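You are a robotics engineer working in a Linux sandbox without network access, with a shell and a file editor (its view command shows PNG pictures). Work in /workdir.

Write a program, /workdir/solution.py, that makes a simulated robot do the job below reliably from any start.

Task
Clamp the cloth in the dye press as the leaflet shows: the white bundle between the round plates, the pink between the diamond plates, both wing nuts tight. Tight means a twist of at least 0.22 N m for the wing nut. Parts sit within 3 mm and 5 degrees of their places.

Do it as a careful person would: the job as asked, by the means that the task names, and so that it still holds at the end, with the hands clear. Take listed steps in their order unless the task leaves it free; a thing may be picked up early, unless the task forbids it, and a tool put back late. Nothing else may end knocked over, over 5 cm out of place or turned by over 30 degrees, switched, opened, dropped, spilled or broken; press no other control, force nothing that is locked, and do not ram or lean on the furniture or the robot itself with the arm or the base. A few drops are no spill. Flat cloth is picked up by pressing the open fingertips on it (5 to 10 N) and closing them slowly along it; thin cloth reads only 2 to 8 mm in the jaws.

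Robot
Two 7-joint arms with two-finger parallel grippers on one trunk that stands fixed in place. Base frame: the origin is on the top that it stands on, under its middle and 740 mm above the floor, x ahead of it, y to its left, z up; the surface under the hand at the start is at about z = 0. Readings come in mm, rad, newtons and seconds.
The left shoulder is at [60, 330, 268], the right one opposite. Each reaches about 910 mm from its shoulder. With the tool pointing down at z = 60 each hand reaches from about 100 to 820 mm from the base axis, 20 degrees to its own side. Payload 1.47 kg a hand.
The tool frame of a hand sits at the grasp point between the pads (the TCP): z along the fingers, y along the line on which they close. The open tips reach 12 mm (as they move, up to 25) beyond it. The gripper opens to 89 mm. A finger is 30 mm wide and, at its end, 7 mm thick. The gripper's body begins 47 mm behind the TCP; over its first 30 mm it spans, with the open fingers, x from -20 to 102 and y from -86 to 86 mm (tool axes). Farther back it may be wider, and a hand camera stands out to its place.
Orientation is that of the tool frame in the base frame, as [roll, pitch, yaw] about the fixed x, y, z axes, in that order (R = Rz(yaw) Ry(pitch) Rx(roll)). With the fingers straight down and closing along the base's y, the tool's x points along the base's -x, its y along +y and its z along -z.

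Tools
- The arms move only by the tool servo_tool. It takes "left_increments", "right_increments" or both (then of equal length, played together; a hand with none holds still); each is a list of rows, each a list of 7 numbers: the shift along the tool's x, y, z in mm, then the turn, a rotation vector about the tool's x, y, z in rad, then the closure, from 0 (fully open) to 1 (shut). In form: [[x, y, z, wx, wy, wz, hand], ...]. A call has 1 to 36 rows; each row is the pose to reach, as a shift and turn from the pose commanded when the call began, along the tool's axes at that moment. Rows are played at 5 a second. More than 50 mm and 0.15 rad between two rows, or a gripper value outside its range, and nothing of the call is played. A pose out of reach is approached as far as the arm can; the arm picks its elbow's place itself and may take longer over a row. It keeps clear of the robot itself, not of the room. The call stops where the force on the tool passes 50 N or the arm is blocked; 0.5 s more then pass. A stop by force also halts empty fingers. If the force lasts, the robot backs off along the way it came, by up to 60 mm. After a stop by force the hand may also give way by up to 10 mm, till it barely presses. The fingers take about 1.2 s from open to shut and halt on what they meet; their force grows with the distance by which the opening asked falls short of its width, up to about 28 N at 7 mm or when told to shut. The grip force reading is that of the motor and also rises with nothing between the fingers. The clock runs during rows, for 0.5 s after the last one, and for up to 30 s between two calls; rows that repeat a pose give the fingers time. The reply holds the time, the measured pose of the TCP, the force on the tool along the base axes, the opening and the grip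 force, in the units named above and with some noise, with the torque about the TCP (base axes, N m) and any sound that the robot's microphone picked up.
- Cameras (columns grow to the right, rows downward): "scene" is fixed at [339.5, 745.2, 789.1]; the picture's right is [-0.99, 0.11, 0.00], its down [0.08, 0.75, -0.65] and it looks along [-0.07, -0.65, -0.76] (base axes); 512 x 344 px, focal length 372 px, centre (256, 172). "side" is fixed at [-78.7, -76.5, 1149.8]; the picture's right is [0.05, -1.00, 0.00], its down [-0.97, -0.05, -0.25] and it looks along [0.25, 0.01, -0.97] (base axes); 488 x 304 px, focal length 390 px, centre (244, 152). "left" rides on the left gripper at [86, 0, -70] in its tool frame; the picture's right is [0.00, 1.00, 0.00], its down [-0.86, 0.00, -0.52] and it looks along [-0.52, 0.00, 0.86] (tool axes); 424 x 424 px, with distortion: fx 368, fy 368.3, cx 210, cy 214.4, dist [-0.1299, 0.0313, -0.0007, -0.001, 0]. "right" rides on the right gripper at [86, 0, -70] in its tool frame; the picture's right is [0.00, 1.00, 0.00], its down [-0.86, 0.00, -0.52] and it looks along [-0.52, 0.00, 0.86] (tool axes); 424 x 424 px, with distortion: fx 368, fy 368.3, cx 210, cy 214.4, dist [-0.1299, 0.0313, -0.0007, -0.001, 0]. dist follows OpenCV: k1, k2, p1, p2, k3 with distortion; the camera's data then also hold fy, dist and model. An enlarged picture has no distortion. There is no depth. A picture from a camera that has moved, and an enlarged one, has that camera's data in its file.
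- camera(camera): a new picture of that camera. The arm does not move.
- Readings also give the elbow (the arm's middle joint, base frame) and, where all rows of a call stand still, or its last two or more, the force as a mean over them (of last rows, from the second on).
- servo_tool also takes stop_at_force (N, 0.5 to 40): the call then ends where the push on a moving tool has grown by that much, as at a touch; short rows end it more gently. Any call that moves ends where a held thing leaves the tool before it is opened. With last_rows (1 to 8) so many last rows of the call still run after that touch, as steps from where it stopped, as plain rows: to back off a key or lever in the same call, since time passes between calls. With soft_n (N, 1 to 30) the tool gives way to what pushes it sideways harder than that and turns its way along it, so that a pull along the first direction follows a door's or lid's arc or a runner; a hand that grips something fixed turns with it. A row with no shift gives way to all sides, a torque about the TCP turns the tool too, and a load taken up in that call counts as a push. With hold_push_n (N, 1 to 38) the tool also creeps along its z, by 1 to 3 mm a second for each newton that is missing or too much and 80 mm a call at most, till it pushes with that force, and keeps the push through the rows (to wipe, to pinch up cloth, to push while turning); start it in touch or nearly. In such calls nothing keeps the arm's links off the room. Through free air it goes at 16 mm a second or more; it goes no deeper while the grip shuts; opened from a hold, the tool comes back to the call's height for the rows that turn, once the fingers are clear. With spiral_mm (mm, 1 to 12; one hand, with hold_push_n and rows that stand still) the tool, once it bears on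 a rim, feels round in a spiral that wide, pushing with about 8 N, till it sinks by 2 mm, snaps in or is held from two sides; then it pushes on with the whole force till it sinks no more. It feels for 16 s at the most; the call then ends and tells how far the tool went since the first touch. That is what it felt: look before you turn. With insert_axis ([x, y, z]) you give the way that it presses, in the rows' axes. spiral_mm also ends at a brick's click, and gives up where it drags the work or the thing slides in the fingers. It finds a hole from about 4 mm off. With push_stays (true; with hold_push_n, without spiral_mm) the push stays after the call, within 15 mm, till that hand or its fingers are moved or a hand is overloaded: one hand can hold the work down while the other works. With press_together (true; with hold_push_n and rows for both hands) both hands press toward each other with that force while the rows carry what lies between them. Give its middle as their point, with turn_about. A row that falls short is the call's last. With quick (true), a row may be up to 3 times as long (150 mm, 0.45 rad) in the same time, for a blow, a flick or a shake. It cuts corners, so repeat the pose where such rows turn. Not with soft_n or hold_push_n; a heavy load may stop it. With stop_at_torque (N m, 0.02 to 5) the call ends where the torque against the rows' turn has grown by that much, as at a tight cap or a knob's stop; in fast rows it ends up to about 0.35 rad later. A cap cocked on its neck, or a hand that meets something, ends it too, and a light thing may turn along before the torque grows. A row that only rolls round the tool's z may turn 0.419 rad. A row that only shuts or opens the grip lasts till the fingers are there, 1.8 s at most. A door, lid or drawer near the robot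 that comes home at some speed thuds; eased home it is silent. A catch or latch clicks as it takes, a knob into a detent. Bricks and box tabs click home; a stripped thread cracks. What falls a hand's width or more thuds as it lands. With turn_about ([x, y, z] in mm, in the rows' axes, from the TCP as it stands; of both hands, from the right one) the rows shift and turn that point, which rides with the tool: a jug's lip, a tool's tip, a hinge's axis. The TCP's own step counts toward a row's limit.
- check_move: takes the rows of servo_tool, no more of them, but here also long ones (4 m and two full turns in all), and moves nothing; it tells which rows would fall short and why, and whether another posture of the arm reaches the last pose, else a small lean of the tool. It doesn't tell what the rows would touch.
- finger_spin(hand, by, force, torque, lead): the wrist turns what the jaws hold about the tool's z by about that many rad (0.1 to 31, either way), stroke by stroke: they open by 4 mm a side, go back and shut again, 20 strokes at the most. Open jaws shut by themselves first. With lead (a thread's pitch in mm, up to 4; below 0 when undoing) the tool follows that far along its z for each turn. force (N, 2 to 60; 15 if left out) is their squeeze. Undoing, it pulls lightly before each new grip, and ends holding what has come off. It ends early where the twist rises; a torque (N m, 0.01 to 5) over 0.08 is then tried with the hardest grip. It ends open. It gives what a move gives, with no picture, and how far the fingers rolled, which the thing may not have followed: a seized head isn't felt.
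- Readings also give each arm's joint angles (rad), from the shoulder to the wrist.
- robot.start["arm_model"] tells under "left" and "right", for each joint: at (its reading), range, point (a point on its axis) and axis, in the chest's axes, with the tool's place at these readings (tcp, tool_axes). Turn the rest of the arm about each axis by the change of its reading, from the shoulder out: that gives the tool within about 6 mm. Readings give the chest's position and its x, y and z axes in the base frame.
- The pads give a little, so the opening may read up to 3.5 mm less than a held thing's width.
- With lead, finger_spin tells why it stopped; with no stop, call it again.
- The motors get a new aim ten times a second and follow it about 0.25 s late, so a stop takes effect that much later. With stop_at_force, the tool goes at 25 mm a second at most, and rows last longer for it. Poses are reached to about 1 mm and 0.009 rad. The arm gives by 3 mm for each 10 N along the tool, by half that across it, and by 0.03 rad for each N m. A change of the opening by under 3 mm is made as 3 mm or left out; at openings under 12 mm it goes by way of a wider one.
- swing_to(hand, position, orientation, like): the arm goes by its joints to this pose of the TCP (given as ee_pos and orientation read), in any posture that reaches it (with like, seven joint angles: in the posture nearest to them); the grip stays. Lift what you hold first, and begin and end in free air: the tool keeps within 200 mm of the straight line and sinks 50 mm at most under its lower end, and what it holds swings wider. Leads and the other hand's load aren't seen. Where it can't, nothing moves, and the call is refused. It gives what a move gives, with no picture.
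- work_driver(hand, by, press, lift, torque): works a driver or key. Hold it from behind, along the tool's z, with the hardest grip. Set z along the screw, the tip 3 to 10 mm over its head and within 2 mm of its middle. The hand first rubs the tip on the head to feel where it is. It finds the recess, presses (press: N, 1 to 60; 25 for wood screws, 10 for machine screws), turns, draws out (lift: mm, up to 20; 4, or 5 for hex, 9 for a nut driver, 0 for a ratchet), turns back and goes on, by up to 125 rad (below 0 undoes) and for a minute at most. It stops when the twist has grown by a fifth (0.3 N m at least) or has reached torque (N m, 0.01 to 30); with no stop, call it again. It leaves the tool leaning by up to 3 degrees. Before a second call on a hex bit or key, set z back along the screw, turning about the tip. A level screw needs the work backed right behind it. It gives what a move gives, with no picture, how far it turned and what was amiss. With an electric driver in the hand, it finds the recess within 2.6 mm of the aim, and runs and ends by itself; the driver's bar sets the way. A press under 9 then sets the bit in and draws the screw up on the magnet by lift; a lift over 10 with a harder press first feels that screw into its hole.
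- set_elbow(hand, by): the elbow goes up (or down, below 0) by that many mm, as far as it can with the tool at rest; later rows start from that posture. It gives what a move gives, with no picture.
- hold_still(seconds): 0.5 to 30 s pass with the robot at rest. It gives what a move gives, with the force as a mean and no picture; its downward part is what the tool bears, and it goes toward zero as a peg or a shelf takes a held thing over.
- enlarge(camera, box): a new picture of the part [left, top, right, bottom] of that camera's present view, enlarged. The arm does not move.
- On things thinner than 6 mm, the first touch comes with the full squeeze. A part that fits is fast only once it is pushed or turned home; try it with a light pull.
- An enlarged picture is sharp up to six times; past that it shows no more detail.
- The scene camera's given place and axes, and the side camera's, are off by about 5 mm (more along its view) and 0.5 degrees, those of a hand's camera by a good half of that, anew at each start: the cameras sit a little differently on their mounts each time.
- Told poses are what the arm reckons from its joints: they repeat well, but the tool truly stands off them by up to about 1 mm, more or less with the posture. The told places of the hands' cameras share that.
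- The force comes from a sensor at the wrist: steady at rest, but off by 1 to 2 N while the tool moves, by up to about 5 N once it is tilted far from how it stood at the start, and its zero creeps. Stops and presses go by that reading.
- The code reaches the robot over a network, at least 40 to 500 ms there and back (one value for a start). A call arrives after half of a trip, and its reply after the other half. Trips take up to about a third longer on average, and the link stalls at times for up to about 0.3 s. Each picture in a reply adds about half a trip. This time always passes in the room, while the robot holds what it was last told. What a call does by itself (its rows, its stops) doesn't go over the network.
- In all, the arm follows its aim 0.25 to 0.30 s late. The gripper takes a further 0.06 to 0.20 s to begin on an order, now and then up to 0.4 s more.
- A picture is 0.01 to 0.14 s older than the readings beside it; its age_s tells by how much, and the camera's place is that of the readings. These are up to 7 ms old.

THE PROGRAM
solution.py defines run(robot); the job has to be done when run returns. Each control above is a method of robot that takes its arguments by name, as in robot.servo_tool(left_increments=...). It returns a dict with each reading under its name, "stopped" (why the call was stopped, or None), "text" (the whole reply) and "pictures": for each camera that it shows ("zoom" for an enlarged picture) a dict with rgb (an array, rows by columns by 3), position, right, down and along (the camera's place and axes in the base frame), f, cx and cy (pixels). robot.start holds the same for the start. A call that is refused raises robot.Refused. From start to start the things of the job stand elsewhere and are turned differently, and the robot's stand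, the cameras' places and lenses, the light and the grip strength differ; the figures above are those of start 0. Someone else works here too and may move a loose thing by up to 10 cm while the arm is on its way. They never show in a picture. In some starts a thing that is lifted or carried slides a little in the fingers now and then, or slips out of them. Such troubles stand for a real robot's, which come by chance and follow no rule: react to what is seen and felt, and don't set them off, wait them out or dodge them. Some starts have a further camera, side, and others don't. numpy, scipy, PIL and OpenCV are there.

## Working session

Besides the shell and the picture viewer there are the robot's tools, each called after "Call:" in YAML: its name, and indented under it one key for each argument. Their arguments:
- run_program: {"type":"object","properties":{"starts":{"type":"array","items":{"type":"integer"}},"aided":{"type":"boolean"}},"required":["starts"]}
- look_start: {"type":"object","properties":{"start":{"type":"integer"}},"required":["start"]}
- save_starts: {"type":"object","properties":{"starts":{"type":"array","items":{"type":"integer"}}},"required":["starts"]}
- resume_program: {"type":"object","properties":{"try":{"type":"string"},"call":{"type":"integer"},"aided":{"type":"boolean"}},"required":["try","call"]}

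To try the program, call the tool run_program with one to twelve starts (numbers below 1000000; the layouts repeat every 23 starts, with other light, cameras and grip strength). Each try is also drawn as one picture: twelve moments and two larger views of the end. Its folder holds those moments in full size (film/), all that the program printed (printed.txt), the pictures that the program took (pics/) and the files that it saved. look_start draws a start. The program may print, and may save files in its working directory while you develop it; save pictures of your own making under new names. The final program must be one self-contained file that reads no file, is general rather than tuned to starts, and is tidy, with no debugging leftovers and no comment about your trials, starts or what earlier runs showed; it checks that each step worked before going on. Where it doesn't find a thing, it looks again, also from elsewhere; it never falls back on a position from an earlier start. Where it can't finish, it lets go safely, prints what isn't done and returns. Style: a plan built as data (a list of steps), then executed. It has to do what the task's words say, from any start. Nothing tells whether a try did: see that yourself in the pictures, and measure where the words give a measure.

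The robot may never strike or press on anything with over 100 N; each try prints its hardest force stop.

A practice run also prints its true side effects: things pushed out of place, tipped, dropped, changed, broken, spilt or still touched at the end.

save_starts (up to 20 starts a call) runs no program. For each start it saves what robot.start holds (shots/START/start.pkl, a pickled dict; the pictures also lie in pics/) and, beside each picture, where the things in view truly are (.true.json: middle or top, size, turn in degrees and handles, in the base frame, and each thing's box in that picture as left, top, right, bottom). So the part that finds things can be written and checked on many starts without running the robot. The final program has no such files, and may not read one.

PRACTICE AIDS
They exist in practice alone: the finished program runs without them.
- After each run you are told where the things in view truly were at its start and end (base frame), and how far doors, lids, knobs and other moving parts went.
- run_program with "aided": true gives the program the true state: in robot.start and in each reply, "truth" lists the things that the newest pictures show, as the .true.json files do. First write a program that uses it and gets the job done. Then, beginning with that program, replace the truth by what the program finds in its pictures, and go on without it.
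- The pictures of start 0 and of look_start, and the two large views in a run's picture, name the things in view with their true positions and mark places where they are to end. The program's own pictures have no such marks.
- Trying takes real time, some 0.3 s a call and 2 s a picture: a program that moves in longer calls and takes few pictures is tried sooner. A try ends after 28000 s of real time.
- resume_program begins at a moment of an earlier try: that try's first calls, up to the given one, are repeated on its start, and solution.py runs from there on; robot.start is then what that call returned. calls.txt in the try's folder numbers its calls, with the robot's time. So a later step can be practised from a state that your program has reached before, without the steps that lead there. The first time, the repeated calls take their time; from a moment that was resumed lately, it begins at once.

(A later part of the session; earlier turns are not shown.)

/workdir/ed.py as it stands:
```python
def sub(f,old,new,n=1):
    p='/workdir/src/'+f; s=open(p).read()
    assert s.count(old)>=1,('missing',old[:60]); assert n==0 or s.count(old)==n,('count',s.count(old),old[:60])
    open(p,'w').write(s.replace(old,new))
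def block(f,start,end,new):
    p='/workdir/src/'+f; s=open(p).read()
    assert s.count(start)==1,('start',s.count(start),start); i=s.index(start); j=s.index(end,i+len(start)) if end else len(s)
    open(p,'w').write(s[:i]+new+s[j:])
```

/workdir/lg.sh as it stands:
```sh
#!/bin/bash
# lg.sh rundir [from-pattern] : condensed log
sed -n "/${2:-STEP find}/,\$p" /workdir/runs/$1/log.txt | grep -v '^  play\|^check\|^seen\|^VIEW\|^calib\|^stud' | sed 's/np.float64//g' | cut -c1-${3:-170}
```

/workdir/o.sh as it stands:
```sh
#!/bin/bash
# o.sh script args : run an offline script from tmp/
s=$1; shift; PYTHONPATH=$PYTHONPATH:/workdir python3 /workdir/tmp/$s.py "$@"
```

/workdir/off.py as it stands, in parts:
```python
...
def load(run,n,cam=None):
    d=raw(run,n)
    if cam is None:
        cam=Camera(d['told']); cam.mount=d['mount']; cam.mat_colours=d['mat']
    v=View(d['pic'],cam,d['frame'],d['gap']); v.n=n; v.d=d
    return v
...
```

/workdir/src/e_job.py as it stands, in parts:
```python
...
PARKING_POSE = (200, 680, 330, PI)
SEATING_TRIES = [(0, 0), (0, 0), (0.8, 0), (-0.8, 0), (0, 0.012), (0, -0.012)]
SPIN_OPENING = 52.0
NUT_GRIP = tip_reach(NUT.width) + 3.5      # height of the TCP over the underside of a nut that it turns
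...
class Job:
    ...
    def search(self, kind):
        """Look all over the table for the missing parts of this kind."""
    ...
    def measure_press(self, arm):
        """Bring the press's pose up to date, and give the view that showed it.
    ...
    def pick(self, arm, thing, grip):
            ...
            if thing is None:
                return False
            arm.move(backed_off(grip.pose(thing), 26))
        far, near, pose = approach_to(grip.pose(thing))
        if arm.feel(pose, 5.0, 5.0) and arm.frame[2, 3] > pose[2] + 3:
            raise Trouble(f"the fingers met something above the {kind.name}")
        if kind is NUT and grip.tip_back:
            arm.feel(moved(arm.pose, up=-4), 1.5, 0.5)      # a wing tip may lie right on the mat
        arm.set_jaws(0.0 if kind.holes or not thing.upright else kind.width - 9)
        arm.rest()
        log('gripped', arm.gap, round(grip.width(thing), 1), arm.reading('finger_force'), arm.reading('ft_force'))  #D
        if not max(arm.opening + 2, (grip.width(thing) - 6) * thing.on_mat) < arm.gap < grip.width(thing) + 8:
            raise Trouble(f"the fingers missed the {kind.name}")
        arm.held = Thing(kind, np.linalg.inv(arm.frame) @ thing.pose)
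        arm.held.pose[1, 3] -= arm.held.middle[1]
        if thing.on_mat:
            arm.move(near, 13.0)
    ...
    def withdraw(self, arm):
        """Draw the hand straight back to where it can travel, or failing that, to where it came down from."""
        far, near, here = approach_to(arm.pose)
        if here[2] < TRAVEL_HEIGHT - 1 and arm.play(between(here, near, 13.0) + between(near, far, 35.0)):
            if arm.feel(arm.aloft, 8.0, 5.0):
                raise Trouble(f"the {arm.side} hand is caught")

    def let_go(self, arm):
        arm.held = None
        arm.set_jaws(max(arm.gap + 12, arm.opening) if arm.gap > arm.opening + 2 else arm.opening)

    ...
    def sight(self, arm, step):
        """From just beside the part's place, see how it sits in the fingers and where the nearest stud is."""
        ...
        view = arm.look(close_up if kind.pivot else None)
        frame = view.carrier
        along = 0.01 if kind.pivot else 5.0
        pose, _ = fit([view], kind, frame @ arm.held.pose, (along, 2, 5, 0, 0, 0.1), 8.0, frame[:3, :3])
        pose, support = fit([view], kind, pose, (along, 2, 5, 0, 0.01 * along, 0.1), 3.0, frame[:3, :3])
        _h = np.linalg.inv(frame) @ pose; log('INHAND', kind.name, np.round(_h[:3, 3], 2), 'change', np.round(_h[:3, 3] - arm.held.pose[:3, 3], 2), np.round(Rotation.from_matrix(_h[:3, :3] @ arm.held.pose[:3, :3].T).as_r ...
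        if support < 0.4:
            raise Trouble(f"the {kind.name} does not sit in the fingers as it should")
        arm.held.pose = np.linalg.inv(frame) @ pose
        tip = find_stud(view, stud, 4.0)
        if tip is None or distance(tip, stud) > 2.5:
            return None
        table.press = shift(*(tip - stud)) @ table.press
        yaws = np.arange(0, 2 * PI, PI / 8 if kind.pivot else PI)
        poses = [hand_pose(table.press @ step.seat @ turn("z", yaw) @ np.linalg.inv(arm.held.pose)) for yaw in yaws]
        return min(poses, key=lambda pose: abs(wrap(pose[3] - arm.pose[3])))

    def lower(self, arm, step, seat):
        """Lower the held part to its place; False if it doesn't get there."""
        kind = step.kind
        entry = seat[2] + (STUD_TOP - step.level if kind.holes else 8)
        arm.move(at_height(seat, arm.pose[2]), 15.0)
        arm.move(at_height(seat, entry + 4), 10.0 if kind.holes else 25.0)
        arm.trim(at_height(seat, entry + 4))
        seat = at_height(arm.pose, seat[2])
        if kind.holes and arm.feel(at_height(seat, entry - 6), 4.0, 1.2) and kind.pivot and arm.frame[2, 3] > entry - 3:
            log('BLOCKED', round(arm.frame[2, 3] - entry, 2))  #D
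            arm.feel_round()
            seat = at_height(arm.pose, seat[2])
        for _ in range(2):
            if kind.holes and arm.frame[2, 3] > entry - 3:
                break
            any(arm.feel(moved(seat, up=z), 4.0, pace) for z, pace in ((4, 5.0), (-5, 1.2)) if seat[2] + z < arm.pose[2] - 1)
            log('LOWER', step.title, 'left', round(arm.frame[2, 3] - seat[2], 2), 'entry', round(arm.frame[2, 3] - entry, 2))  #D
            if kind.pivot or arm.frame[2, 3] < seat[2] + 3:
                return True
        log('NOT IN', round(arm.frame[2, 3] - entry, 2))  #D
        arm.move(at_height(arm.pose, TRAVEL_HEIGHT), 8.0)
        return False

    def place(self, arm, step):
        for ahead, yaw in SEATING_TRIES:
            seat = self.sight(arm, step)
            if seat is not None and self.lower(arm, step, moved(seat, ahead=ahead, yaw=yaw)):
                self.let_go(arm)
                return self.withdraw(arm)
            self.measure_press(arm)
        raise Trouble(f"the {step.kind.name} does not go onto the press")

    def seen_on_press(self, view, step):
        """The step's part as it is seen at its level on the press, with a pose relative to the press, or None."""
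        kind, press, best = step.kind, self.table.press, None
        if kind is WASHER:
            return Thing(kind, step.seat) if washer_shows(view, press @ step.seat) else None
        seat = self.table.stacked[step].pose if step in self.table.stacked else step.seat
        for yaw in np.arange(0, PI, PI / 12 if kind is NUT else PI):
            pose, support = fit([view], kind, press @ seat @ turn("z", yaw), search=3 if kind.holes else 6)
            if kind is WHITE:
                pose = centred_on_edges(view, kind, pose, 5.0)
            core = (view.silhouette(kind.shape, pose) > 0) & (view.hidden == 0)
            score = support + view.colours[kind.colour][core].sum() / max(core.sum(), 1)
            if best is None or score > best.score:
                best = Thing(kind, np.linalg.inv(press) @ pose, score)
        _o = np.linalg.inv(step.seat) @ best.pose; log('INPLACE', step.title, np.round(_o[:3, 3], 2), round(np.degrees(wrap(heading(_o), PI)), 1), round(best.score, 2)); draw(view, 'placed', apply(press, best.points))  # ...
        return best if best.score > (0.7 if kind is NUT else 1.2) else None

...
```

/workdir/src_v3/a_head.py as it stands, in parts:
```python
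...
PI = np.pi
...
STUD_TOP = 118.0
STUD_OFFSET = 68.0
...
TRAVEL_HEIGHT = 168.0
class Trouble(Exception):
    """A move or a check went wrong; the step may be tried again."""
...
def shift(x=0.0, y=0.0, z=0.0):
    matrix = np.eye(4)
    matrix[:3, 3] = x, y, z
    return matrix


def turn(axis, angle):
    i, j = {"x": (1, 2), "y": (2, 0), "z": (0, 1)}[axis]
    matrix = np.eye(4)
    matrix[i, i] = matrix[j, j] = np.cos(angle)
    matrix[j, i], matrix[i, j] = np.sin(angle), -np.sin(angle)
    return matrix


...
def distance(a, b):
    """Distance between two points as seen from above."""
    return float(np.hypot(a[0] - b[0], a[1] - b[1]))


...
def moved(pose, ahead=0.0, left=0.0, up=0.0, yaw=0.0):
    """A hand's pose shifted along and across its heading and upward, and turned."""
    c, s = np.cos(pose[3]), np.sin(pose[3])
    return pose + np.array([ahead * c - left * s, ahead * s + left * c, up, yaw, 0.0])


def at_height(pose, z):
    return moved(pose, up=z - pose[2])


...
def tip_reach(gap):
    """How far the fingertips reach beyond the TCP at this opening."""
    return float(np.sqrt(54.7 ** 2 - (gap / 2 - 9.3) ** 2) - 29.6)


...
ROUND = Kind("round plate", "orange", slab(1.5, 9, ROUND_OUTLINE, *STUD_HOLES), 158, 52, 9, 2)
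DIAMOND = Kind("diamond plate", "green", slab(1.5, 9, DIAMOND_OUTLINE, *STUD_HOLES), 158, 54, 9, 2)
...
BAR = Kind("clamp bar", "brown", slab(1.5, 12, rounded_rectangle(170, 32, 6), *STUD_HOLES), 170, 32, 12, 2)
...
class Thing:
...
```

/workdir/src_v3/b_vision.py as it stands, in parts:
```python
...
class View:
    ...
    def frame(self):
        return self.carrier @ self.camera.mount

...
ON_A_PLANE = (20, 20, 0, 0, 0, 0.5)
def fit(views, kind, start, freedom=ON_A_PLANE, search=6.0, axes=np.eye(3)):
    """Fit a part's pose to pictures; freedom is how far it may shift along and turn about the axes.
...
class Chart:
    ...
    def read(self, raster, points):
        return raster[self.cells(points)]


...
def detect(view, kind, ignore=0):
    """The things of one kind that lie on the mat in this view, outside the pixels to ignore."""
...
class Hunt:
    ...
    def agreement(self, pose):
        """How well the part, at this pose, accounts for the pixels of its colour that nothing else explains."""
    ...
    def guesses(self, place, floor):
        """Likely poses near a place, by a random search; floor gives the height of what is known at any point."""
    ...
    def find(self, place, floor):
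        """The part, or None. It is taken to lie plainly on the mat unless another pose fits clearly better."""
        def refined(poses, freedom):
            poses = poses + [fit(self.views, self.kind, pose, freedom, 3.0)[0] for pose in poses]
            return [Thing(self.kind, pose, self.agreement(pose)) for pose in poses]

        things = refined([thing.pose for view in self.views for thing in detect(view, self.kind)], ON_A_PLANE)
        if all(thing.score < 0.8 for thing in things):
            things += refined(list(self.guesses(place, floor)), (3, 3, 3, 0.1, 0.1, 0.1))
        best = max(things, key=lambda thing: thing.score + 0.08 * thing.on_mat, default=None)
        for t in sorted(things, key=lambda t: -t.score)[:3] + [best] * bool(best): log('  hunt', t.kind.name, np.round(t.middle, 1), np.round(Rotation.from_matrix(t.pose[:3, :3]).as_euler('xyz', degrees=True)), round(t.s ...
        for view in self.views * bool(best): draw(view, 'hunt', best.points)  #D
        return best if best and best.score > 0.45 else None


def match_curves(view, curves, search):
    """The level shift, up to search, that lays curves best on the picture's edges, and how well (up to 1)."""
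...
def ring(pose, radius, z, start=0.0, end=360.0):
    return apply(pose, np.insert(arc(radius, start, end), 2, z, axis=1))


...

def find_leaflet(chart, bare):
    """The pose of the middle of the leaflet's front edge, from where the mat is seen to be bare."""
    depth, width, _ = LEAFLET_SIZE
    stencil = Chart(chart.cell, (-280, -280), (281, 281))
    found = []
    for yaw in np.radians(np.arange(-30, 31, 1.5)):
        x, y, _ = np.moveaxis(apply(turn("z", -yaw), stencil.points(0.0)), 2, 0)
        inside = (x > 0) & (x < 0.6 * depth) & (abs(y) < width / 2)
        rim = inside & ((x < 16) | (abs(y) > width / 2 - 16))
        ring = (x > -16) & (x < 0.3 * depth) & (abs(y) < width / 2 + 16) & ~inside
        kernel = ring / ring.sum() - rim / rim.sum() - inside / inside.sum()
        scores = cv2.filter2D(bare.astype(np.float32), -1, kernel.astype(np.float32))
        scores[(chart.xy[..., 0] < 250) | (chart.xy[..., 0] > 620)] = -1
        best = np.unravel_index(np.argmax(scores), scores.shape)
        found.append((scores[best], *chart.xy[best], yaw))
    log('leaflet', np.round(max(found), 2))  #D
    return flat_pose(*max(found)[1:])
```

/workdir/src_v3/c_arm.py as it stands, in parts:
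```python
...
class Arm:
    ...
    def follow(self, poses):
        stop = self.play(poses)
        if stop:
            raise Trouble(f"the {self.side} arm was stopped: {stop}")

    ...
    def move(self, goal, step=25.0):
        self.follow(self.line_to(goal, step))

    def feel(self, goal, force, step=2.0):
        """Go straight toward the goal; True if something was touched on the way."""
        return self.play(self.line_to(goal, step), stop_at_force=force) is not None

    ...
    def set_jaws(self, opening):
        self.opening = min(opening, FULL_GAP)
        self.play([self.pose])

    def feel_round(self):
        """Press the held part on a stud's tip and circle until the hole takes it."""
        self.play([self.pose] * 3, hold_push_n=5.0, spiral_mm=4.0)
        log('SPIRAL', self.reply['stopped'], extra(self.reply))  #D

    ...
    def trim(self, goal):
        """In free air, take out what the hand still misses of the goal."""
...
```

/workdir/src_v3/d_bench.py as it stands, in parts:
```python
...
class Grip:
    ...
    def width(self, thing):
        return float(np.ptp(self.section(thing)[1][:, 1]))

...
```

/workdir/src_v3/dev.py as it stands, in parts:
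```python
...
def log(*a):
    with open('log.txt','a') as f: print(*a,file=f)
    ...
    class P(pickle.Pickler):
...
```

```bash
cd /workdir && sed -n '/STEP clamp bar 0 541/,$p' runs/027_start59/log.txt | grep "^VIEW\|^calib" | head -5; grep "^calib" runs/027_start59/log.txt | tail -4; ls runs/027_start59/*held* | tr '\n' ' ' | sed 's#runs/027_start59/##g'; for d in runs/02[4-7]_start*; do grep "^INHAND clamp" $d/log.txt | head -1 | cut -c17-200 | tr '\n' ' '; grep "^LOWER clamp" $d/log.txt | head -1 | awk '{printf "left %s ", $5}'; grep "^INPLACE clamp" $d/log.txt | tail -1 | cut -c18-; done | sed 's/.*change//; s/  */ /g'
```

```text
VIEW 52 right 544.9
VIEW 53 right 548.4
VIEW 54 right 560.1
VIEW 55 right 575.4
VIEW 56 right 578.4
calib 9 [ 4.07  0.44 -2.6   1.98  1.23 -0.9  20.72  1.1  -0.06] 0.2098736360724729
calib 10 [ 4.04  0.42 -2.62  1.94  1.26 -0.95 20.66  1.15 -0.14] 0.20289718640253085
calib 9 [ 4.84 -2.03 -3.56  1.72  0.35  0.9  20.34  1.33  0.74] 0.21739773921534322
calib 10 [ 4.99 -2.13 -3.47  1.64  0.16  0.88 20.36  1.27  0.72] 0.21093574853436792
d014_004_held.jpg d020_011_held.jpg d032_031_held.jpg d036_037_held.jpg d043_048_held.jpg d050_058_held.jpg d054_064_held.jpg d056_068_held.jpg d058_072_held.jpg d062_078_held.jpg d066_084_held.jpg d068_088_held.jpg d073_096_held.jpg d075_100_held.jpg d077_104_held.jpg d079_108_held.jpg d081_112_held.jpg d083_116_held.jpg d088_124_held.jpg d093_133_held.jpg d133_181_held.jpg d137_187_held.jpg d141_194_held.jpg  [-0.18 -0.04 0.49] [-0. -0.005 0.005] 0.86 [0.93 0.43] left -0.56 [ 0.6 -0.16 0. ] 0.4 1.84
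 [ 0.08 -0.02 1. ] [ 0. -0.004 -0.006] 0.93 [0.93 0.46] left -1.02 [ 0.24 -0.5 0. ] -0.1 1.88
 [-0.28 0.01 0.72] [ 0. -0.002 -0.003] 0.88 [0.95 0.49] left -0.92 [ 0.21 -0.23 0. ] 0.1 1.81
 [-0.09 -0.14 1.19] [-0. 0. -0.001] 0.9 [0.96 0.53] left -1.28 [-0.98 0.1 0. ] 0.1 1.88
 [ 0.07 -0.27 0.25] [ 0. -0.001 -0.001] 0.93 [0.95 0.53] left -0.66 [0.31 0.18 0. ] 0.0 1.88
 [-0.95 -0.55 0.47] [ 0. -0.005 -0.003] 0.83 [0.88 0.43] left -0.51 [ 0.99 -0.35 0. ] 0.3 1.87
 [ 0.31 -0.14 0.87] [ 0. -0.004 -0.001] 0.93 [0.96 0.53] left -1.18 [0.08 0.04 0. ] 0.0 1.86
 [-0.3 -0.38 1.18] [ 0. -0.005 -0.004] 0.91 [0.91 0.47] left -1.41 [1.03 0.11 0. ] 0.0 1.87
 [-0.37 -0.44 1.02] [-0. -0.001 0.003] 0.87 [0.91 0.5 ] left -1.03 [ 0.15 -0.32 0. ] 0.3 1.85
 [-0.53 -0.6 0.39] [ 0. -0.006 -0.003] 0.87 [0.9 0.35] left -0.81 [ 0.65 -0.21 0. ] 0.1 1.85
 [0.61 0.03 0.96] [0. 0.001 0.001] 0.89 [0.94 0.53] left -1.15 [-1.06 -0.59 0. ] -0.1 1.86
 [ 0.05 -0.04 0.67] [0. 0.004 0.005] 0.92 [0.97 0.51] left -1.05 [-0.57 0.37 0. ] 0.2 1.87
 [-2.11 -0.05 0.86] [ 0. -0.001 -0.002] 0.81 [0.88 0.38] left -0.61 [1.16 0.44 0. ] -0.4 1.86
 [-0.18 -0.42 0.69] [-0. -0.003 0.002] 0.94 [0.97 0.51] left -1.4 [ 0.36 -0.98 0. ] -0.1 1.86
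 [-0.44 -0.31 0.73] [-0. -0.006 0.004] 0.89 [0.94 0.37] left -0.76 [0.96 0.91 0. ] 0.1 1.8
 [-0.07 -0.23 0.66] [-0. -0.002 0.005] 0.9 [0.95 0.5 ] left -1.07 [-0.11 -0.56 0. ] 0.2 1.86
 [-0.58 -0.01 0.67] [ 0. -0.002 -0.003] 0.89 [0.93 0.53] left -0.87 [-1.05 0.81 0. ] -0.3 1.86
 [ 0.01 -0.36 -3.08] [-0. -0.045 0.013] 0.77 [0.9 0.49] left 2.46 [ 1.42 -0.55 0. ] 0.3 1.86
 [-1.62 -0.1 0.88] [-0. 0.001 -0.004] 0.79 [0.94 0.45] left 2.29 [-1.12 -0.04 0. ] -0.2 1.85
 [-0.86 0.06 0.64] [-0. -0.011 0.003] 0.89 [0.94 0.42] left 0.22 [-0.97 -0.13 0. ] 0.1 1.87
 [-0.21 0.15 0.96] [-0. -0.003 0.002] 0.89 [0.93 0.45] left -1.37 [-0.26 -0.57 0. ] 0.4 1.86
 [-0.33 -0.5 0.97] [-0. 0.001 -0.002] 0.93 [0.95 0.54] left -1.16 [-0.65 0.32 0. ] -0.1 1.85
 [-0.29 -0.61 0.3 ] [-0. -0.003 0.001] 0.91 [0.88 0.43] left -0.31 [ 0.56 -0.1 0. ] 0.2 1.83
 [-1.22 -0.19 0.52] [ 0. -0.005 -0.002] 0.8 [0.92 0.36] left -0.63 [0.93 0.09 0. ] -0.2 1.85
 [-0.4 0.19 0.57] [ 0. -0.011 -0.005] 0.92 [0.95 0.47] left -0.6 [ 0.4 -0.42 0. ] -0.1 1.88
 [-1.92 0.3 1.54] [0. 0.006 0.001] 0.85 [0.93 0.44] left -1.34 [ 0.95 -0.59 0. ] -0.2 1.87
 [-0.22 -0.09 0.39] [-0. 0. -0.004] 0.91 [0.91 0.45] left -0.88 [-0.81 0.41 0. ] -0.1 1.86
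 [-0.16 -0.28 0.68] [-0. 0.001 -0.005] 0.91 [0.95 0.5 ] left -1.28 [-0.8 -0.18 0. ] 0.5 1.85
 [-0.28 -0.05 0.8 ] [ 0. -0.004 -0.004] 0.96 [0.97 0.54] left -0.71 [ 1.43 -0.4 0. ] -0.4 1.86
 [0.6 0.4 1.01] [-0. -0.007 0. ] 0.91 [0.96 0.54] left -0.93 [-0.73 -0.33 0. ] 0.6 1.88
 [ 0.37 -0.02 0.43] [-0. -0.001 0. ] 0.89 [0.93 0.42] left -1.04 [-0.06 -0.74 0. ] -0.3 1.87
```

```bash
cd /workdir && python3 - <<'E'
import cv2,numpy as np
fs=['d054_064_held.jpg','d073_096_held.jpg']
ims=[cv2.imread('runs/027_start59/'+f)[100:848,180:780] for f in fs]
cv2.imwrite('my/s59.png',np.hstack(ims))
E
```

```text
(no output)
```

View /workdir/my/s59.png

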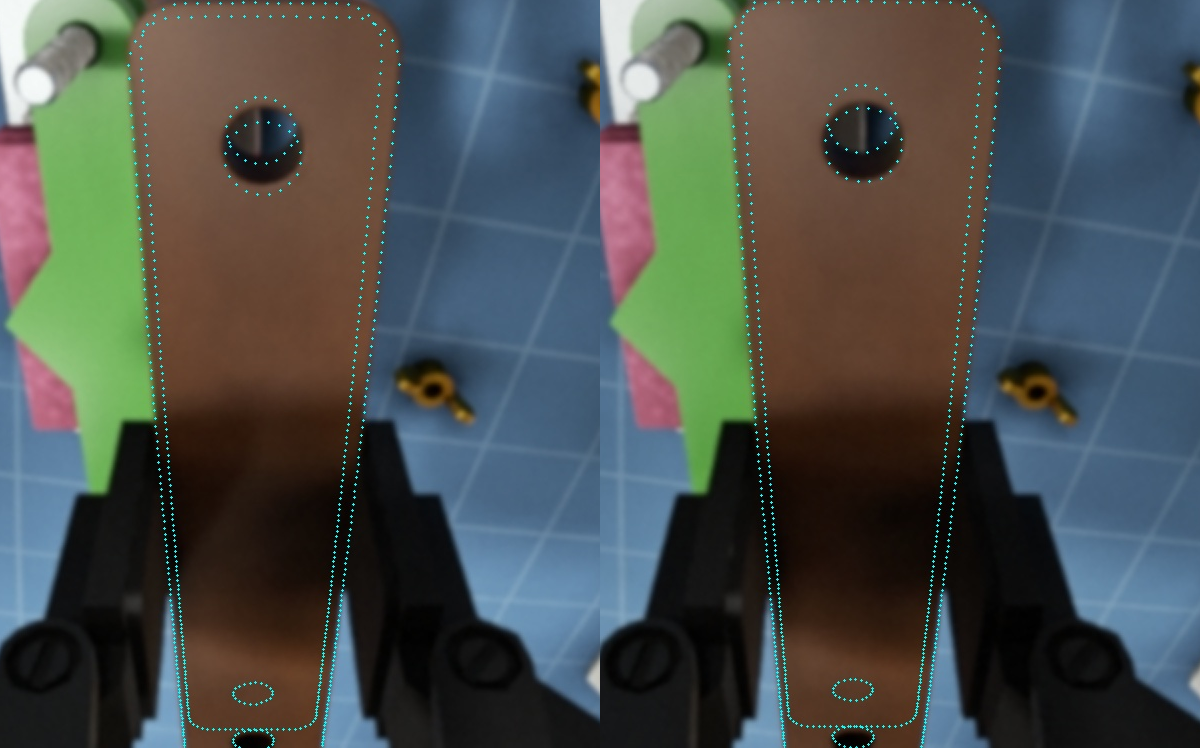

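```bash
cd /workdir && ls runs/027_start61/ | grep hunt | tr '\n' ' '; python3 - <<'E'
import cv2,numpy as np,glob
fs=sorted(glob.glob('/workdir/runs/027_start61/d*hunt.jpg'))[:12]
ims=[cv2.resize(cv2.imread(f)[0:640,104:744],(320,320),interpolation=cv2.INTER_AREA) for f in fs]
cv2.imwrite('/workdir/my/s61.png',np.vstack([np.hstack(ims[i:i+4]) for i in (0,4,8)]))
E
```

```text
d017_011_hunt.jpg d018_012_hunt.jpg d019_013_hunt.jpg d020_014_hunt.jpg d037_040_hunt.jpg d038_041_hunt.jpg d039_042_hunt.jpg d040_043_hunt.jpg d043_049_hunt.jpg d044_050_hunt.jpg d045_051_hunt.jpg d046_052_hunt.jpg d053_064_hunt.jpg d054_065_hunt.jpg d055_066_hunt.jpg d056_067_hunt.jpg d065_085_hunt.jpg d066_086_hunt.jpg d067_087_hunt.jpg d068_088_hunt.jpg hunt017.pkl hunt037.pkl hunt043.pkl hunt053.pkl hunt065.pkl 
```

View /workdir/my/s61.png

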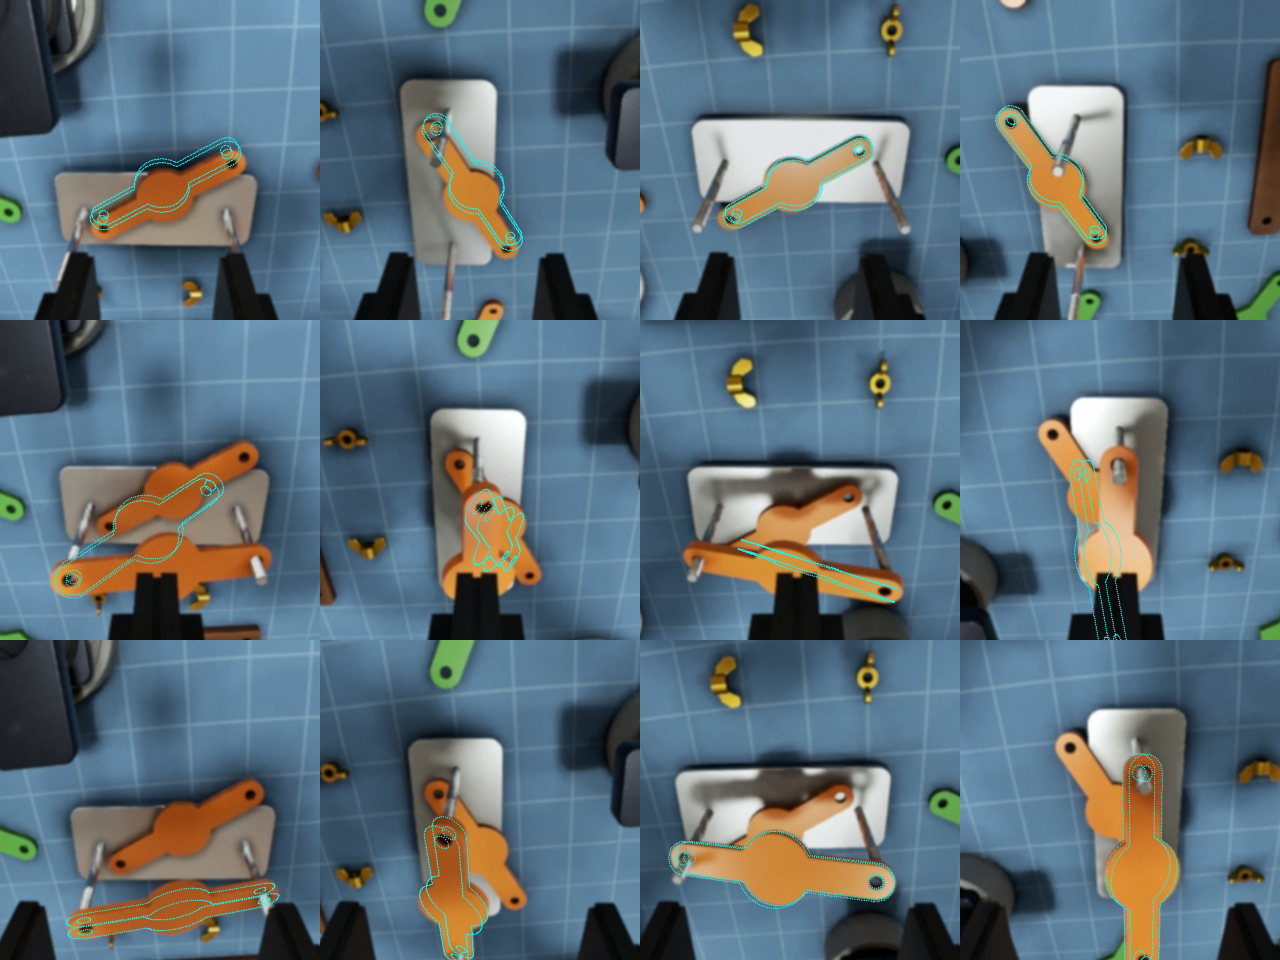

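```bash
cd /workdir && cat > tmp/sl.py <<'E'
import glob,re,numpy as np
for d in sorted(glob.glob('/workdir/runs/0*_start*')):
    try: L=open(d+'/log.txt').read().splitlines()
    except: continue
    t=tg=0;pos=None;press=(0,0);out=[]
    for i,l in enumerate(L):
        m=re.match(r'  play \w ([\d.]+) \d+ \[([^\]]*)\]',l)
        if m: t=float(m[1]);pos=[float(x) for x in m[2].split()]
        if l.startswith('gripped'): tg=t
        if l.startswith('PRESS'): press=[float(x) for x in l.split()[2:4]]
        if l.startswith('TROUBLE') and 'slipped' in l and pos:
            out.append('%s %.0fs d%.0f z%.0f'%(l.split()[2],t-tg,np.hypot(pos[0]-press[0],pos[1]-press[1]),pos[2]))
    if out: print(d.split('/')[-1],'; '.join(out))
E
python3 tmp/sl.py; ./lg.sh 027_start59 "STEP second washer" 130 | grep -v "^INPLACE\|^PRESS\|^WASHER\|hunt" | head -42; ./lg.sh 027_start58 "STEP second washer" 130 | grep -v "^INPLACE\|^PRESS\|^WASHER" | head -18
```

```text
011_start12 round 5s d15 z240
011_start20 round 5s d30 z200
013_start12 round 6s d36 z168
013_start20 white 7s d36 z168
021_start18 round 7s d283 z168
021_start19 diamond 9s d227 z168
023_start9 wing 2s d359 z50; wing 6s d342 z168
024_start8 pink 3s d449 z64
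026_start41 wing 4s d145 z168; wing 7s d219 z168
026_start42 white 6s d36 z168; round 7s d36 z168; diamond 3s d239 z168
026_start44 round 3s d230 z62
027_start54 round 4s d247 z168; round 3s d124 z168
027_start55 round 26s d4 z36; diamond 4s d197 z168
027_start56 round 3s d121 z65
027_start60 pink 7s d253 z168
027_start61 round 30s d36 z168; round 98s d5 z148
STEP second washer 0 927.8 49 22:26:54
DRAG right washer [87.25 79.61 40.63  2.62  0.45] [-74.  43.   0.   0.   0.]
TROUBLE the washer is out of reach
STEP second washer 1 985.7 57 22:28:19
STEP second washer 0 1021.4 62 22:28:54
PICK left washer [340. 760.  91.] Grip(yaw=(4.319689898685965), tilt=0.0, ahead=(0.0), by=1, rise=2.5, tip_back=0.0)
gripped 0.0 25.0 22.8 [0.7 0.  0. ]
TROUBLE the fingers missed the washer
STEP second washer 1 1035.6 62 22:29:07
STEP second washer 0 1103.3 73 22:30:39
TROUBLE the washer is out of reach
STEP second washer 1 1103.3 76 22:30:59
UNTWIST left [ 2.56   1.641 -2.382  2.496  0.906  2.082  1.257]
UNTWISTED [ 0.    -0.679  0.002  2.19  -0.002  1.628 -0.002] None
STEP second washer 0 1146.5 81 22:31:40
PICK left washer [100. 250.   4.] Grip(yaw=(5.890486225480862), tilt=0.8, ahead=(0.0), by=1, rise=0.0, tip_back=0.0)
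recognise washer [ 99.31 250.73   0.  ] [ 0.76 -0.09  0.  ] -21.4 0.57 0.52
TROUBLE the left arm was stopped: it fell short
STEP second washer 1 1205.8 87 22:32:39
STEP second washer 0 1232.5 92 22:33:09
PICK left washer [ 99. 251.   4.] Grip(yaw=(4.71238898038469), tilt=0.8, ahead=(0.0), by=1, rise=0.0, tip_back=0.0)
recognise washer [ 99.15 250.5    0.  ] [-0.17 -0.17  0.  ] 31.0 0.69 0.78
gripped 24.2 23.7 28.1 [ 0.9 -0.1 -0.4]
SETDOWN [353.86 176.43  30.06   3.67   0.8 ]
PICK left washer [360. 180.   4.] Grip(yaw=(2.748893571891069), tilt=0.0, ahead=0.0, by=1, rise=0.0, tip_back=0.0)
recognise washer [360.35 180.43   0.  ] [ 0.04 -0.26  0.  ] -21.6 0.66 0.87
gripped 23.8 23.7 27.6 [0.8 0.  0.1]
INHAND washer [ 0.27  0.03 25.97] change [ 0.    0.03 -0.03] [-0.    -0.     0.069] 0.9 [0.93 0.54]
LOWER second washer left 0.13 entry -22.87
STEP put on the first wing nut 0 1303.1 94 22:34:34
PICK left wing nut [292. -19.  10.] Grip(yaw=(-3.5180943339605992), tilt=0.0, ahead=0.0, by=1, rise=0.0, tip_back=0.0)
recognise wing nut [292.72 -19.21   0.  ] [0.62 0.01 0.  ] 158.2 0.86 0.94
gripped 16.0 15.6 28.2 [0.5 0.2 0.4]
INHAND wing nut [ 0.3  -0.   26.33] change [-0.   -0.04  0.13] [-0.    0.   -0.01] 0.88 [0.78 0.61]
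LOWER put on the first wing nut left -0.13 entry -8.13
STEP put on the second wing nut 0 1340.2 96 22:35:22
PICK left wing nut [318. 100.  10.] Grip(yaw=(-3.666478385566196), tilt=0.0, ahead=0.0, by=1, rise=0.0, tip_back=0.0)
recognise wing nut [318.56 100.45   0.  ] [ 0.21 -0.32  0.  ] 150.5 0.86 0.95
gripped 16.0 15.6 28.7 [0.7 0.  0.3]
INHAND wing nut [-0.07  0.06 27.24] change [-0.    0.03 -0.26] [-0.     0.    -0.001] 0.82 [0.28 0.32]
LOWER put on the second wing nut left 0.26 entry -7.74
STEP run the first wing nut down 0 1378.0 98 22:36:09
STEP second washer 0 432.6 32 22:17:06
TROUBLE the washer is out of reach
STEP second washer 1 432.6 34 22:17:07
  hunt washer [ 81.2 -35.2   6.8] [-11.  20. 155.] 0.82 False
  hunt washer [ 80.5 -34.8   6.3] [-17.   0. 100.] 0.82 False
  hunt washer [ 81.1 -35.4   7.1] [ -4. -25.  27.] 0.8 False
  hunt washer [ 81.3 -34.9   4. ] [ 0.  0. 40.] 0.79 True
STEP second washer 0 457.9 39 22:17:36
PICK left washer [ 81. -35.   4.] Grip(yaw=(2.356194490192345), tilt=-0.45, ahead=(0.0), by=1, rise=0.0, tip_back=0.0)
recognise washer [ 81.57 -33.88   0.  ] [0. 0. 0.] -29.5 0.0 0.0
  hunt washer [  41.9 -104.     6.8] [-27.  -2. 170.] 0.73 False
  hunt washer [  42.1 -103.9    5.6] [ 16. -14.  29.] 0.73 False
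  hunt washer [  42.2 -104.     6.5] [-9. -3. 92.] 0.71 False
  hunt washer [  42.3 -103.9    4. ] [  0.   0. -12.] 0.71 True
PICK left washer [  42. -104.    4.] Grip(yaw=(2.356194490192345), tilt=0.0, ahead=0.0, by=1, rise=0.0, tip_back=0.0)
recognise washer [  41.95 -103.83    0.  ] [-0.17 -0.35  0.  ] -0.8 0.68 0.83
gripped 24.0 23.7 28.5 [ 0.2 -0.1  0.5]
INHAND washer [ 0.48  0.21 25.85] change [0.   0.22 0.15] [-0.    -0.     0.064] 0.85 [0.9 1. ]
```

```bash
cd /workdir && cat > tmp/hr.py <<'E'
from off import *
import sys,re,glob
from multiprocessing import Pool
S.log=lambda *a:None
S.draw=lambda *a:None
def one(d):
    r,s=int(d.split('/')[-1][:3]),int(d.split('start')[-1])
    out=[];n=None
    for l in open(d+'/log.txt'):
        w=l.split()
        if not w: continue
        if w[0]=='VIEW': n=int(w[1])
        if w[0]=='INHAND' and w[1] in('round','diamond','clamp'):
            kind={'round':ROUND,'diamond':DIAMOND,'clamp':BAR}[w[1]]
            v=load((r,s),n); fr=v.carrier
            p=[float(x) for x in re.search(r'\[([^\]]*)\]',l)[1].split()]
            pose=fr@shift(*p)@turn('x',PI)
            pose,_=fit([v],kind,pose,(5,2,5,0,0,.1),8.,fr[:3,:3]); pose,sup=fit([v],kind,pose,(5,2,5,0,.05,.1),3.,fr[:3,:3])
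            hole=pose@shift(68)
            res=[S.match_curves(v,[S.ring(hole,rad,kind.height)],2.5) for rad in (4.6,4.75,4.9)]
            o,sc=res[1]
            out.append([r,s,n,w[1],*np.round(o@fr[:3,:2],2).tolist(),*[round(float(x[1]),2) for x in res],''])
        if w[0]=='NOT' and out: out[-1][-1]=out[-1][-1] or w[2]
        if w[0]=='STEP' and out: out[-1][-1]=out[-1][-1] or 'ok'
    return out
if __name__=='__main__':
    with Pool(4) as P: res=sum(P.map(one,sorted(glob.glob('/workdir/runs/02[67]_start*'))),[])
    for k in ('round','diamond','clamp'):
        a=np.array([x[4:9] for x in res if x[3]==k and x[-1]=='ok'])
        print(k,len(a),'mean',a.mean(0).round(2),'sd',a.std(0).round(2),'min',a.min(0),'max',a.max(0))
    for x in res:
        if x[-1]!='ok' or abs(x[4])>0.9: print(*x)
E
OMP_NUM_THREADS=1 ./o.sh hr
```

```text
round 47 mean [ 0.06 -0.03  0.75  0.8   0.83] sd [0.11 0.14 0.04 0.04 0.03] min [-0.25 -0.34  0.63  0.69  0.74] max [0.25 0.45 0.8  0.84 0.87]
diamond 46 mean [-0.   -0.01  0.67  0.74  0.8 ] sd [0.13 0.17 0.06 0.06 0.05] min [-0.38 -0.58  0.54  0.61  0.67] max [0.27 0.38 0.82 0.87 0.9 ]
clamp 23 mean [0.28 0.05 0.59 0.67 0.74] sd [0.48 0.16 0.05 0.05 0.06] min [-0.25 -0.17  0.49  0.55  0.62] max [1.72 0.45 0.68 0.76 0.83]
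26 41 20 round 0.06 -0.24 0.77 0.83 0.85 -35.69
26 41 46 diamond 0.06 -0.24 0.65 0.76 0.84 -35.19
26 44 37 diamond -0.04 -0.24 0.71 0.77 0.81 -35.53
26 44 39 diamond -0.04 -0.24 0.72 0.78 0.82 -34.88
26 44 41 diamond -0.09 -0.24 0.71 0.77 0.8 -35.17
26 44 43 diamond -0.14 0.07 0.75 0.8 0.83 -35.13
26 44 59 diamond 0.05 -0.26 0.67 0.74 0.81 -34.66
26 44 65 clamp 1.64 -0.04 0.66 0.75 0.82 -0.86
26 45 57 diamond -0.15 -0.02 0.64 0.71 0.77 -35.83
26 48 26 round 0.24 0.03 0.71 0.77 0.8 -35.58
26 50 29 round 0.21 -0.22 0.7 0.76 0.79 -35.42
26 50 53 clamp 1.24 0.01 0.59 0.67 0.74 -1.48
26 50 55 clamp 1.22 0.12 0.57 0.65 0.71 ok
26 53 20 round 0.06 -0.1 0.79 0.83 0.86 -36.31
26 53 33 round 0.19 0.07 0.71 0.77 0.83 -35.81
26 53 51 diamond 0.09 0.11 0.66 0.75 0.81 -35.48
27 57 43 clamp 1.03 0.43 0.42 0.47 0.56 -0.33
27 57 45 clamp 0.95 -0.08 0.49 0.56 0.65 0.29
27 59 54 clamp 1.8 -0.04 0.63 0.73 0.77 -1.4
27 59 56 clamp 1.83 0.03 0.64 0.73 0.78 -0.9
27 59 58 clamp 1.75 -0.04 0.67 0.75 0.79 -2.04
27 59 62 clamp 1.79 -0.04 0.67 0.75 0.79 -1.12
27 59 66 clamp 1.79 -0.04 0.61 0.7 0.76 -1.84
27 59 68 clamp 1.93 0.03 0.65 0.73 0.78 -0.78
27 59 73 clamp 0.65 -0.04 0.66 0.74 0.79 -1.63
27 59 75 clamp 0.56 -0.05 0.66 0.74 0.79 -2.04
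27 59 77 clamp 1.74 0.0 0.66 0.73 0.78 -1.4
27 59 79 clamp 0.66 -0.09 0.65 0.73 0.78 -1.46
27 59 81 clamp 1.85 -0.07 0.66 0.74 0.79 -1.08
27 59 83 clamp 1.83 0.04 0.67 0.75 0.8 -1.38
27 59 88 clamp 1.72 -0.17 0.64 0.72 0.77 ok
27 60 14 round 0.1 -0.2 0.77 0.8 0.82 -35.5
27 60 16 round 0.1 -0.2 0.77 0.81 0.83 -1.12
27 60 48 diamond 0.15 0.29 0.7 0.78 0.83 -36.07
27 61 14 round 0.05 -0.01 0.78 0.83 0.85 -36.32
27 61 25 round 0.09 -0.06 0.77 0.82 0.84 -36.54
27 61 27 round -0.0 0.0 0.72 0.77 0.8 -98.92
27 61 29 round 0.0 -0.0 0.76 0.81 0.84 -98.92
27 62 30 diamond 0.02 0.07 0.68 0.75 0.79 -35.01
27 75 30 round -0.01 -0.3 0.76 0.82 0.87 -35.53
```

```bash
cd /workdir && cat > tmp/e1.py <<'E'
from ed import *
# hole rim
sub('b_vision.py','''def find_leaflet(chart, bare):''','''def centred_on_hole(view, kind, pose):
    """A plate's or the bar's pose, shifted so that the rim of its hole nearer the camera matches."""
    hole = min((pose @ shift(x) for x in (-STUD_OFFSET, STUD_OFFSET)), key=lambda at: distance(at[:3, 3], view.frame[:3, 3]))
    offset, score = match_curves(view, [ring(hole, 4.95, kind.height)], 2.5)
    return shift(*offset) @ pose if score > 0.5 else pose


def find_leaflet(chart, bare):''')
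sub('e_job.py','''        arm.held.pose = np.linalg.inv(frame) @ pose
        tip = find_stud''','''        arm.held.pose = np.linalg.inv(frame) @ (centred_on_hole(view, kind, pose) if kind.holes == 2 else pose)
        if arm.held.pose[2, 3] - kind.height > tip_reach(arm.gap) - 3:
            raise Trouble(f"the {kind.name} has nearly slid out of the fingers")
        tip = find_stud''')
# jaws
sub('e_job.py','''        arm.set_jaws(0.0 if kind.holes or not thing.upright else kind.width - 9)''',
'''        arm.set_jaws(grip.width(thing) - 10 if thing.upright and not kind.pivot else 0.0)''')
# lowering
block('e_job.py','    def lower(self, arm, step, seat):','    def seen_on_press(self','''    def lower(self, arm, step, seat):
        """Lower the held part to its place, nudging it where it catches on a stud; False if it doesn't get there."""
        kind = step.kind
        entry = seat[2] + (STUD_TOP - step.level if kind.holes else 8)
        arm.move(at_height(seat, arm.pose[2]), 15.0)
        arm.move(at_height(seat, entry + 4), 10.0 if kind.holes else 25.0)
        arm.trim(at_height(seat, entry + 4))

        def sink():
            line = arm.pose
            for z, pace in ((entry - 6, 1.2), (seat[2] + 4, 5.0), (seat[2] - 5, 1.2)):
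                if z < arm.pose[2] - 1 and arm.feel(at_height(line, z), 4.0, pace):
                    break
            log('LOWER', step.title, 'left', round(arm.frame[2, 3] - seat[2], 2), 'entry', round(arm.frame[2, 3] - entry, 2))  #D
            return at_height(line, arm.frame[2, 3])

        caught = sink()
        if kind.pivot and caught[2] > entry - 3:
            arm.feel_round()
            caught = sink()
        enough = entry - 3 if kind.pivot else seat[2] + 3
        nudges = list(NUDGES) if kind.holes == 2 else []
        while caught[2] > enough and nudges:
            ahead, left, yaw = nudges.pop(0)
            log('NUDGE', ahead, left, yaw)  #D
            arm.follow([moved(arm.pose, up=1.5), moved(caught, ahead, left, 1.5, yaw)])
            if (reached := sink())[2] < max(caught[2] - 3, enough):
                caught, nudges = reached, list(NUDGES[:7])
        if caught[2] > enough:
            log('NOT IN', round(arm.frame[2, 3] - entry, 2))  #D
            arm.move(moved(caught, up=2))
            arm.move(at_height(caught, TRAVEL_HEIGHT), 8.0)
        return caught[2] <= enough

    def place(self, arm, step):
        for _ in range(4):
            seat = self.sight(arm, step)
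            if seat is not None and self.lower(arm, step, seat):
                self.let_go(arm)
                return self.withdraw(arm)
            self.measure_press(arm)
        raise Trouble(f"the {step.kind.name} does not go onto the press")

''')
sub('e_job.py','''        nudges = list(NUDGES) if kind.holes == 2 else []
        while caught[2] > enough and nudges:
            ahead, left, yaw = nudges.pop(0)
            log('NUDGE', ahead, left, yaw)  #D
            arm.follow([moved(arm.pose, up=1.5), moved(caught, ahead, left, 1.5, yaw)])
            if (reached := sink())[2] < max(caught[2] - 3, enough):
                caught, nudges = reached, list(NUDGES[:7])
''','''        nudges = list(NUDGES) if kind.holes == 2 else []
        while caught[2] > enough and nudges:
            ahead, left, yaw = np.multiply(nudges.pop(0), 1.5 if caught[2] > entry - 3 else 0.9)
            log('NUDGE', ahead, left, yaw)  #D
            arm.follow([moved(arm.pose, up=1.5), moved(caught, ahead, left, 1.5, yaw)])
            if (reached := sink())[2] < max(caught[2] - 3, enough):
                caught, nudges = reached, list(NUDGES)
''')
sub('e_job.py','''SEATING_TRIES = [(0, 0), (0, 0), (0.8, 0), (-0.8, 0), (0, 0.012), (0, -0.012)]
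''','''NUDGES = [(1, 0, 0), (-1, 0, 0), (0, 0.5, 0.0075), (0, -0.5, -0.0075), (0, 1, 0), (0, -1, 0), (0, 0.3, -0.012),
          (0, -0.3, 0.012)]     # ahead, to the left and in yaw: each moves a plate's holes by up to 1 mm
''')
# hunt
sub('b_vision.py','''        """The part, or None. It is taken to lie plainly on the mat unless another pose fits clearly better."""
        def refined(poses, freedom):
            poses = poses + [fit(self.views, self.kind, pose, freedom, 3.0)[0] for pose in poses]
            return [Thing(self.kind, pose, self.agreement(pose)) for pose in poses]

        things = refined([thing.pose for view in self.views for thing in detect(view, self.kind)], ON_A_PLANE)
        if all(thing.score < 0.8 for thing in things):
            things += refined(list(self.guesses(place, floor)), (3, 3, 3, 0.1, 0.1, 0.1))
        best = max(things, key=lambda thing: thing.score + 0.08 * thing.on_mat, default=None)
''','''        """The part, or None. It is taken to lie plainly on the mat unless another pose fits clearly better."""
        def refined(poses, freedom):
            poses = poses + [fit(self.views, self.kind, pose, freedom, 3.0)[0] for pose in poses]
            return [Thing(self.kind, pose, self.agreement(pose)) for pose in poses]

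        things = refined([thing.pose for view in self.views for thing in detect(view, self.kind)], ON_A_PLANE)
        if all(thing.score < 0.8 for thing in things):
            things += refined(list(self.guesses(place, floor)), (3, 3, 3, 0.1, 0.1, 0.1))
        best = max(things, key=lambda thing: thing.score + 0.08 * thing.on_mat, default=None)
''')
E
PYTHONPATH=. python3 tmp/e1.py && python3 build.py dev && ls tmp/*.py | tr '\n' ' ' && ls runs/*/hunt*.pkl | wc -l && grep -l "Hunt" tmp/*.py; cat build.py
```

```text
2209 lines 112251 bytes
tmp/a.py tmp/b1.py tmp/b2.py tmp/b3.py tmp/b4.py tmp/b5.py tmp/b6.py tmp/b7.py tmp/bf.py tmp/dry.py tmp/e1.py tmp/hr.py tmp/m1.py tmp/m2.py tmp/n1.py tmp/s1.py tmp/sl.py tmp/st.py tmp/tri.py tmp/tri2.py tmp/tri3.py tmp/w1.py tmp/x0.py tmp/x1.py tmp/x2.py tmp/x3.py 162
import sys,re,glob,base64,os
mode=sys.argv[1]
s=''.join(open(p).read() for p in sorted(glob.glob('src/[a-z]_*.py')))
if mode=='final':
    s=''.join(l for l in s.splitlines(True) if not l.rstrip().endswith('#D'))
    s=s.replace('except self.robot.Refused as refusal:\n            return False','except self.robot.Refused:\n            return False')
else: s+='\n\n'+open('src/dev.py').read()
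if mode=='resume':   # build.py resume RUNDIR CLOCK [extra.py]
    d,clock=sys.argv[2:4]
    s=s.replace('job = Job(robot)','job = restore(robot, base64.b64decode(_STATE))')
    s+='\n_STATE=%r\n'%base64.b64encode(open('runs/%s/state_%s.z'%(d,clock),'rb').read())
    print([l.strip() for l in open('runs/%s/calls.txt'%d) if re.match(r'\d+ [\d.]+ s',l) and abs(float(l.split()[1])-float(clock))<1.2])
for p in sys.argv[2:]:
    if p.endswith('.py'): s+='\n'+open(p).read()
open('solution.py','w').write(s); compile(s,'solution.py','exec'); print(len(s.splitlines()),'lines',len(s),'bytes')
```

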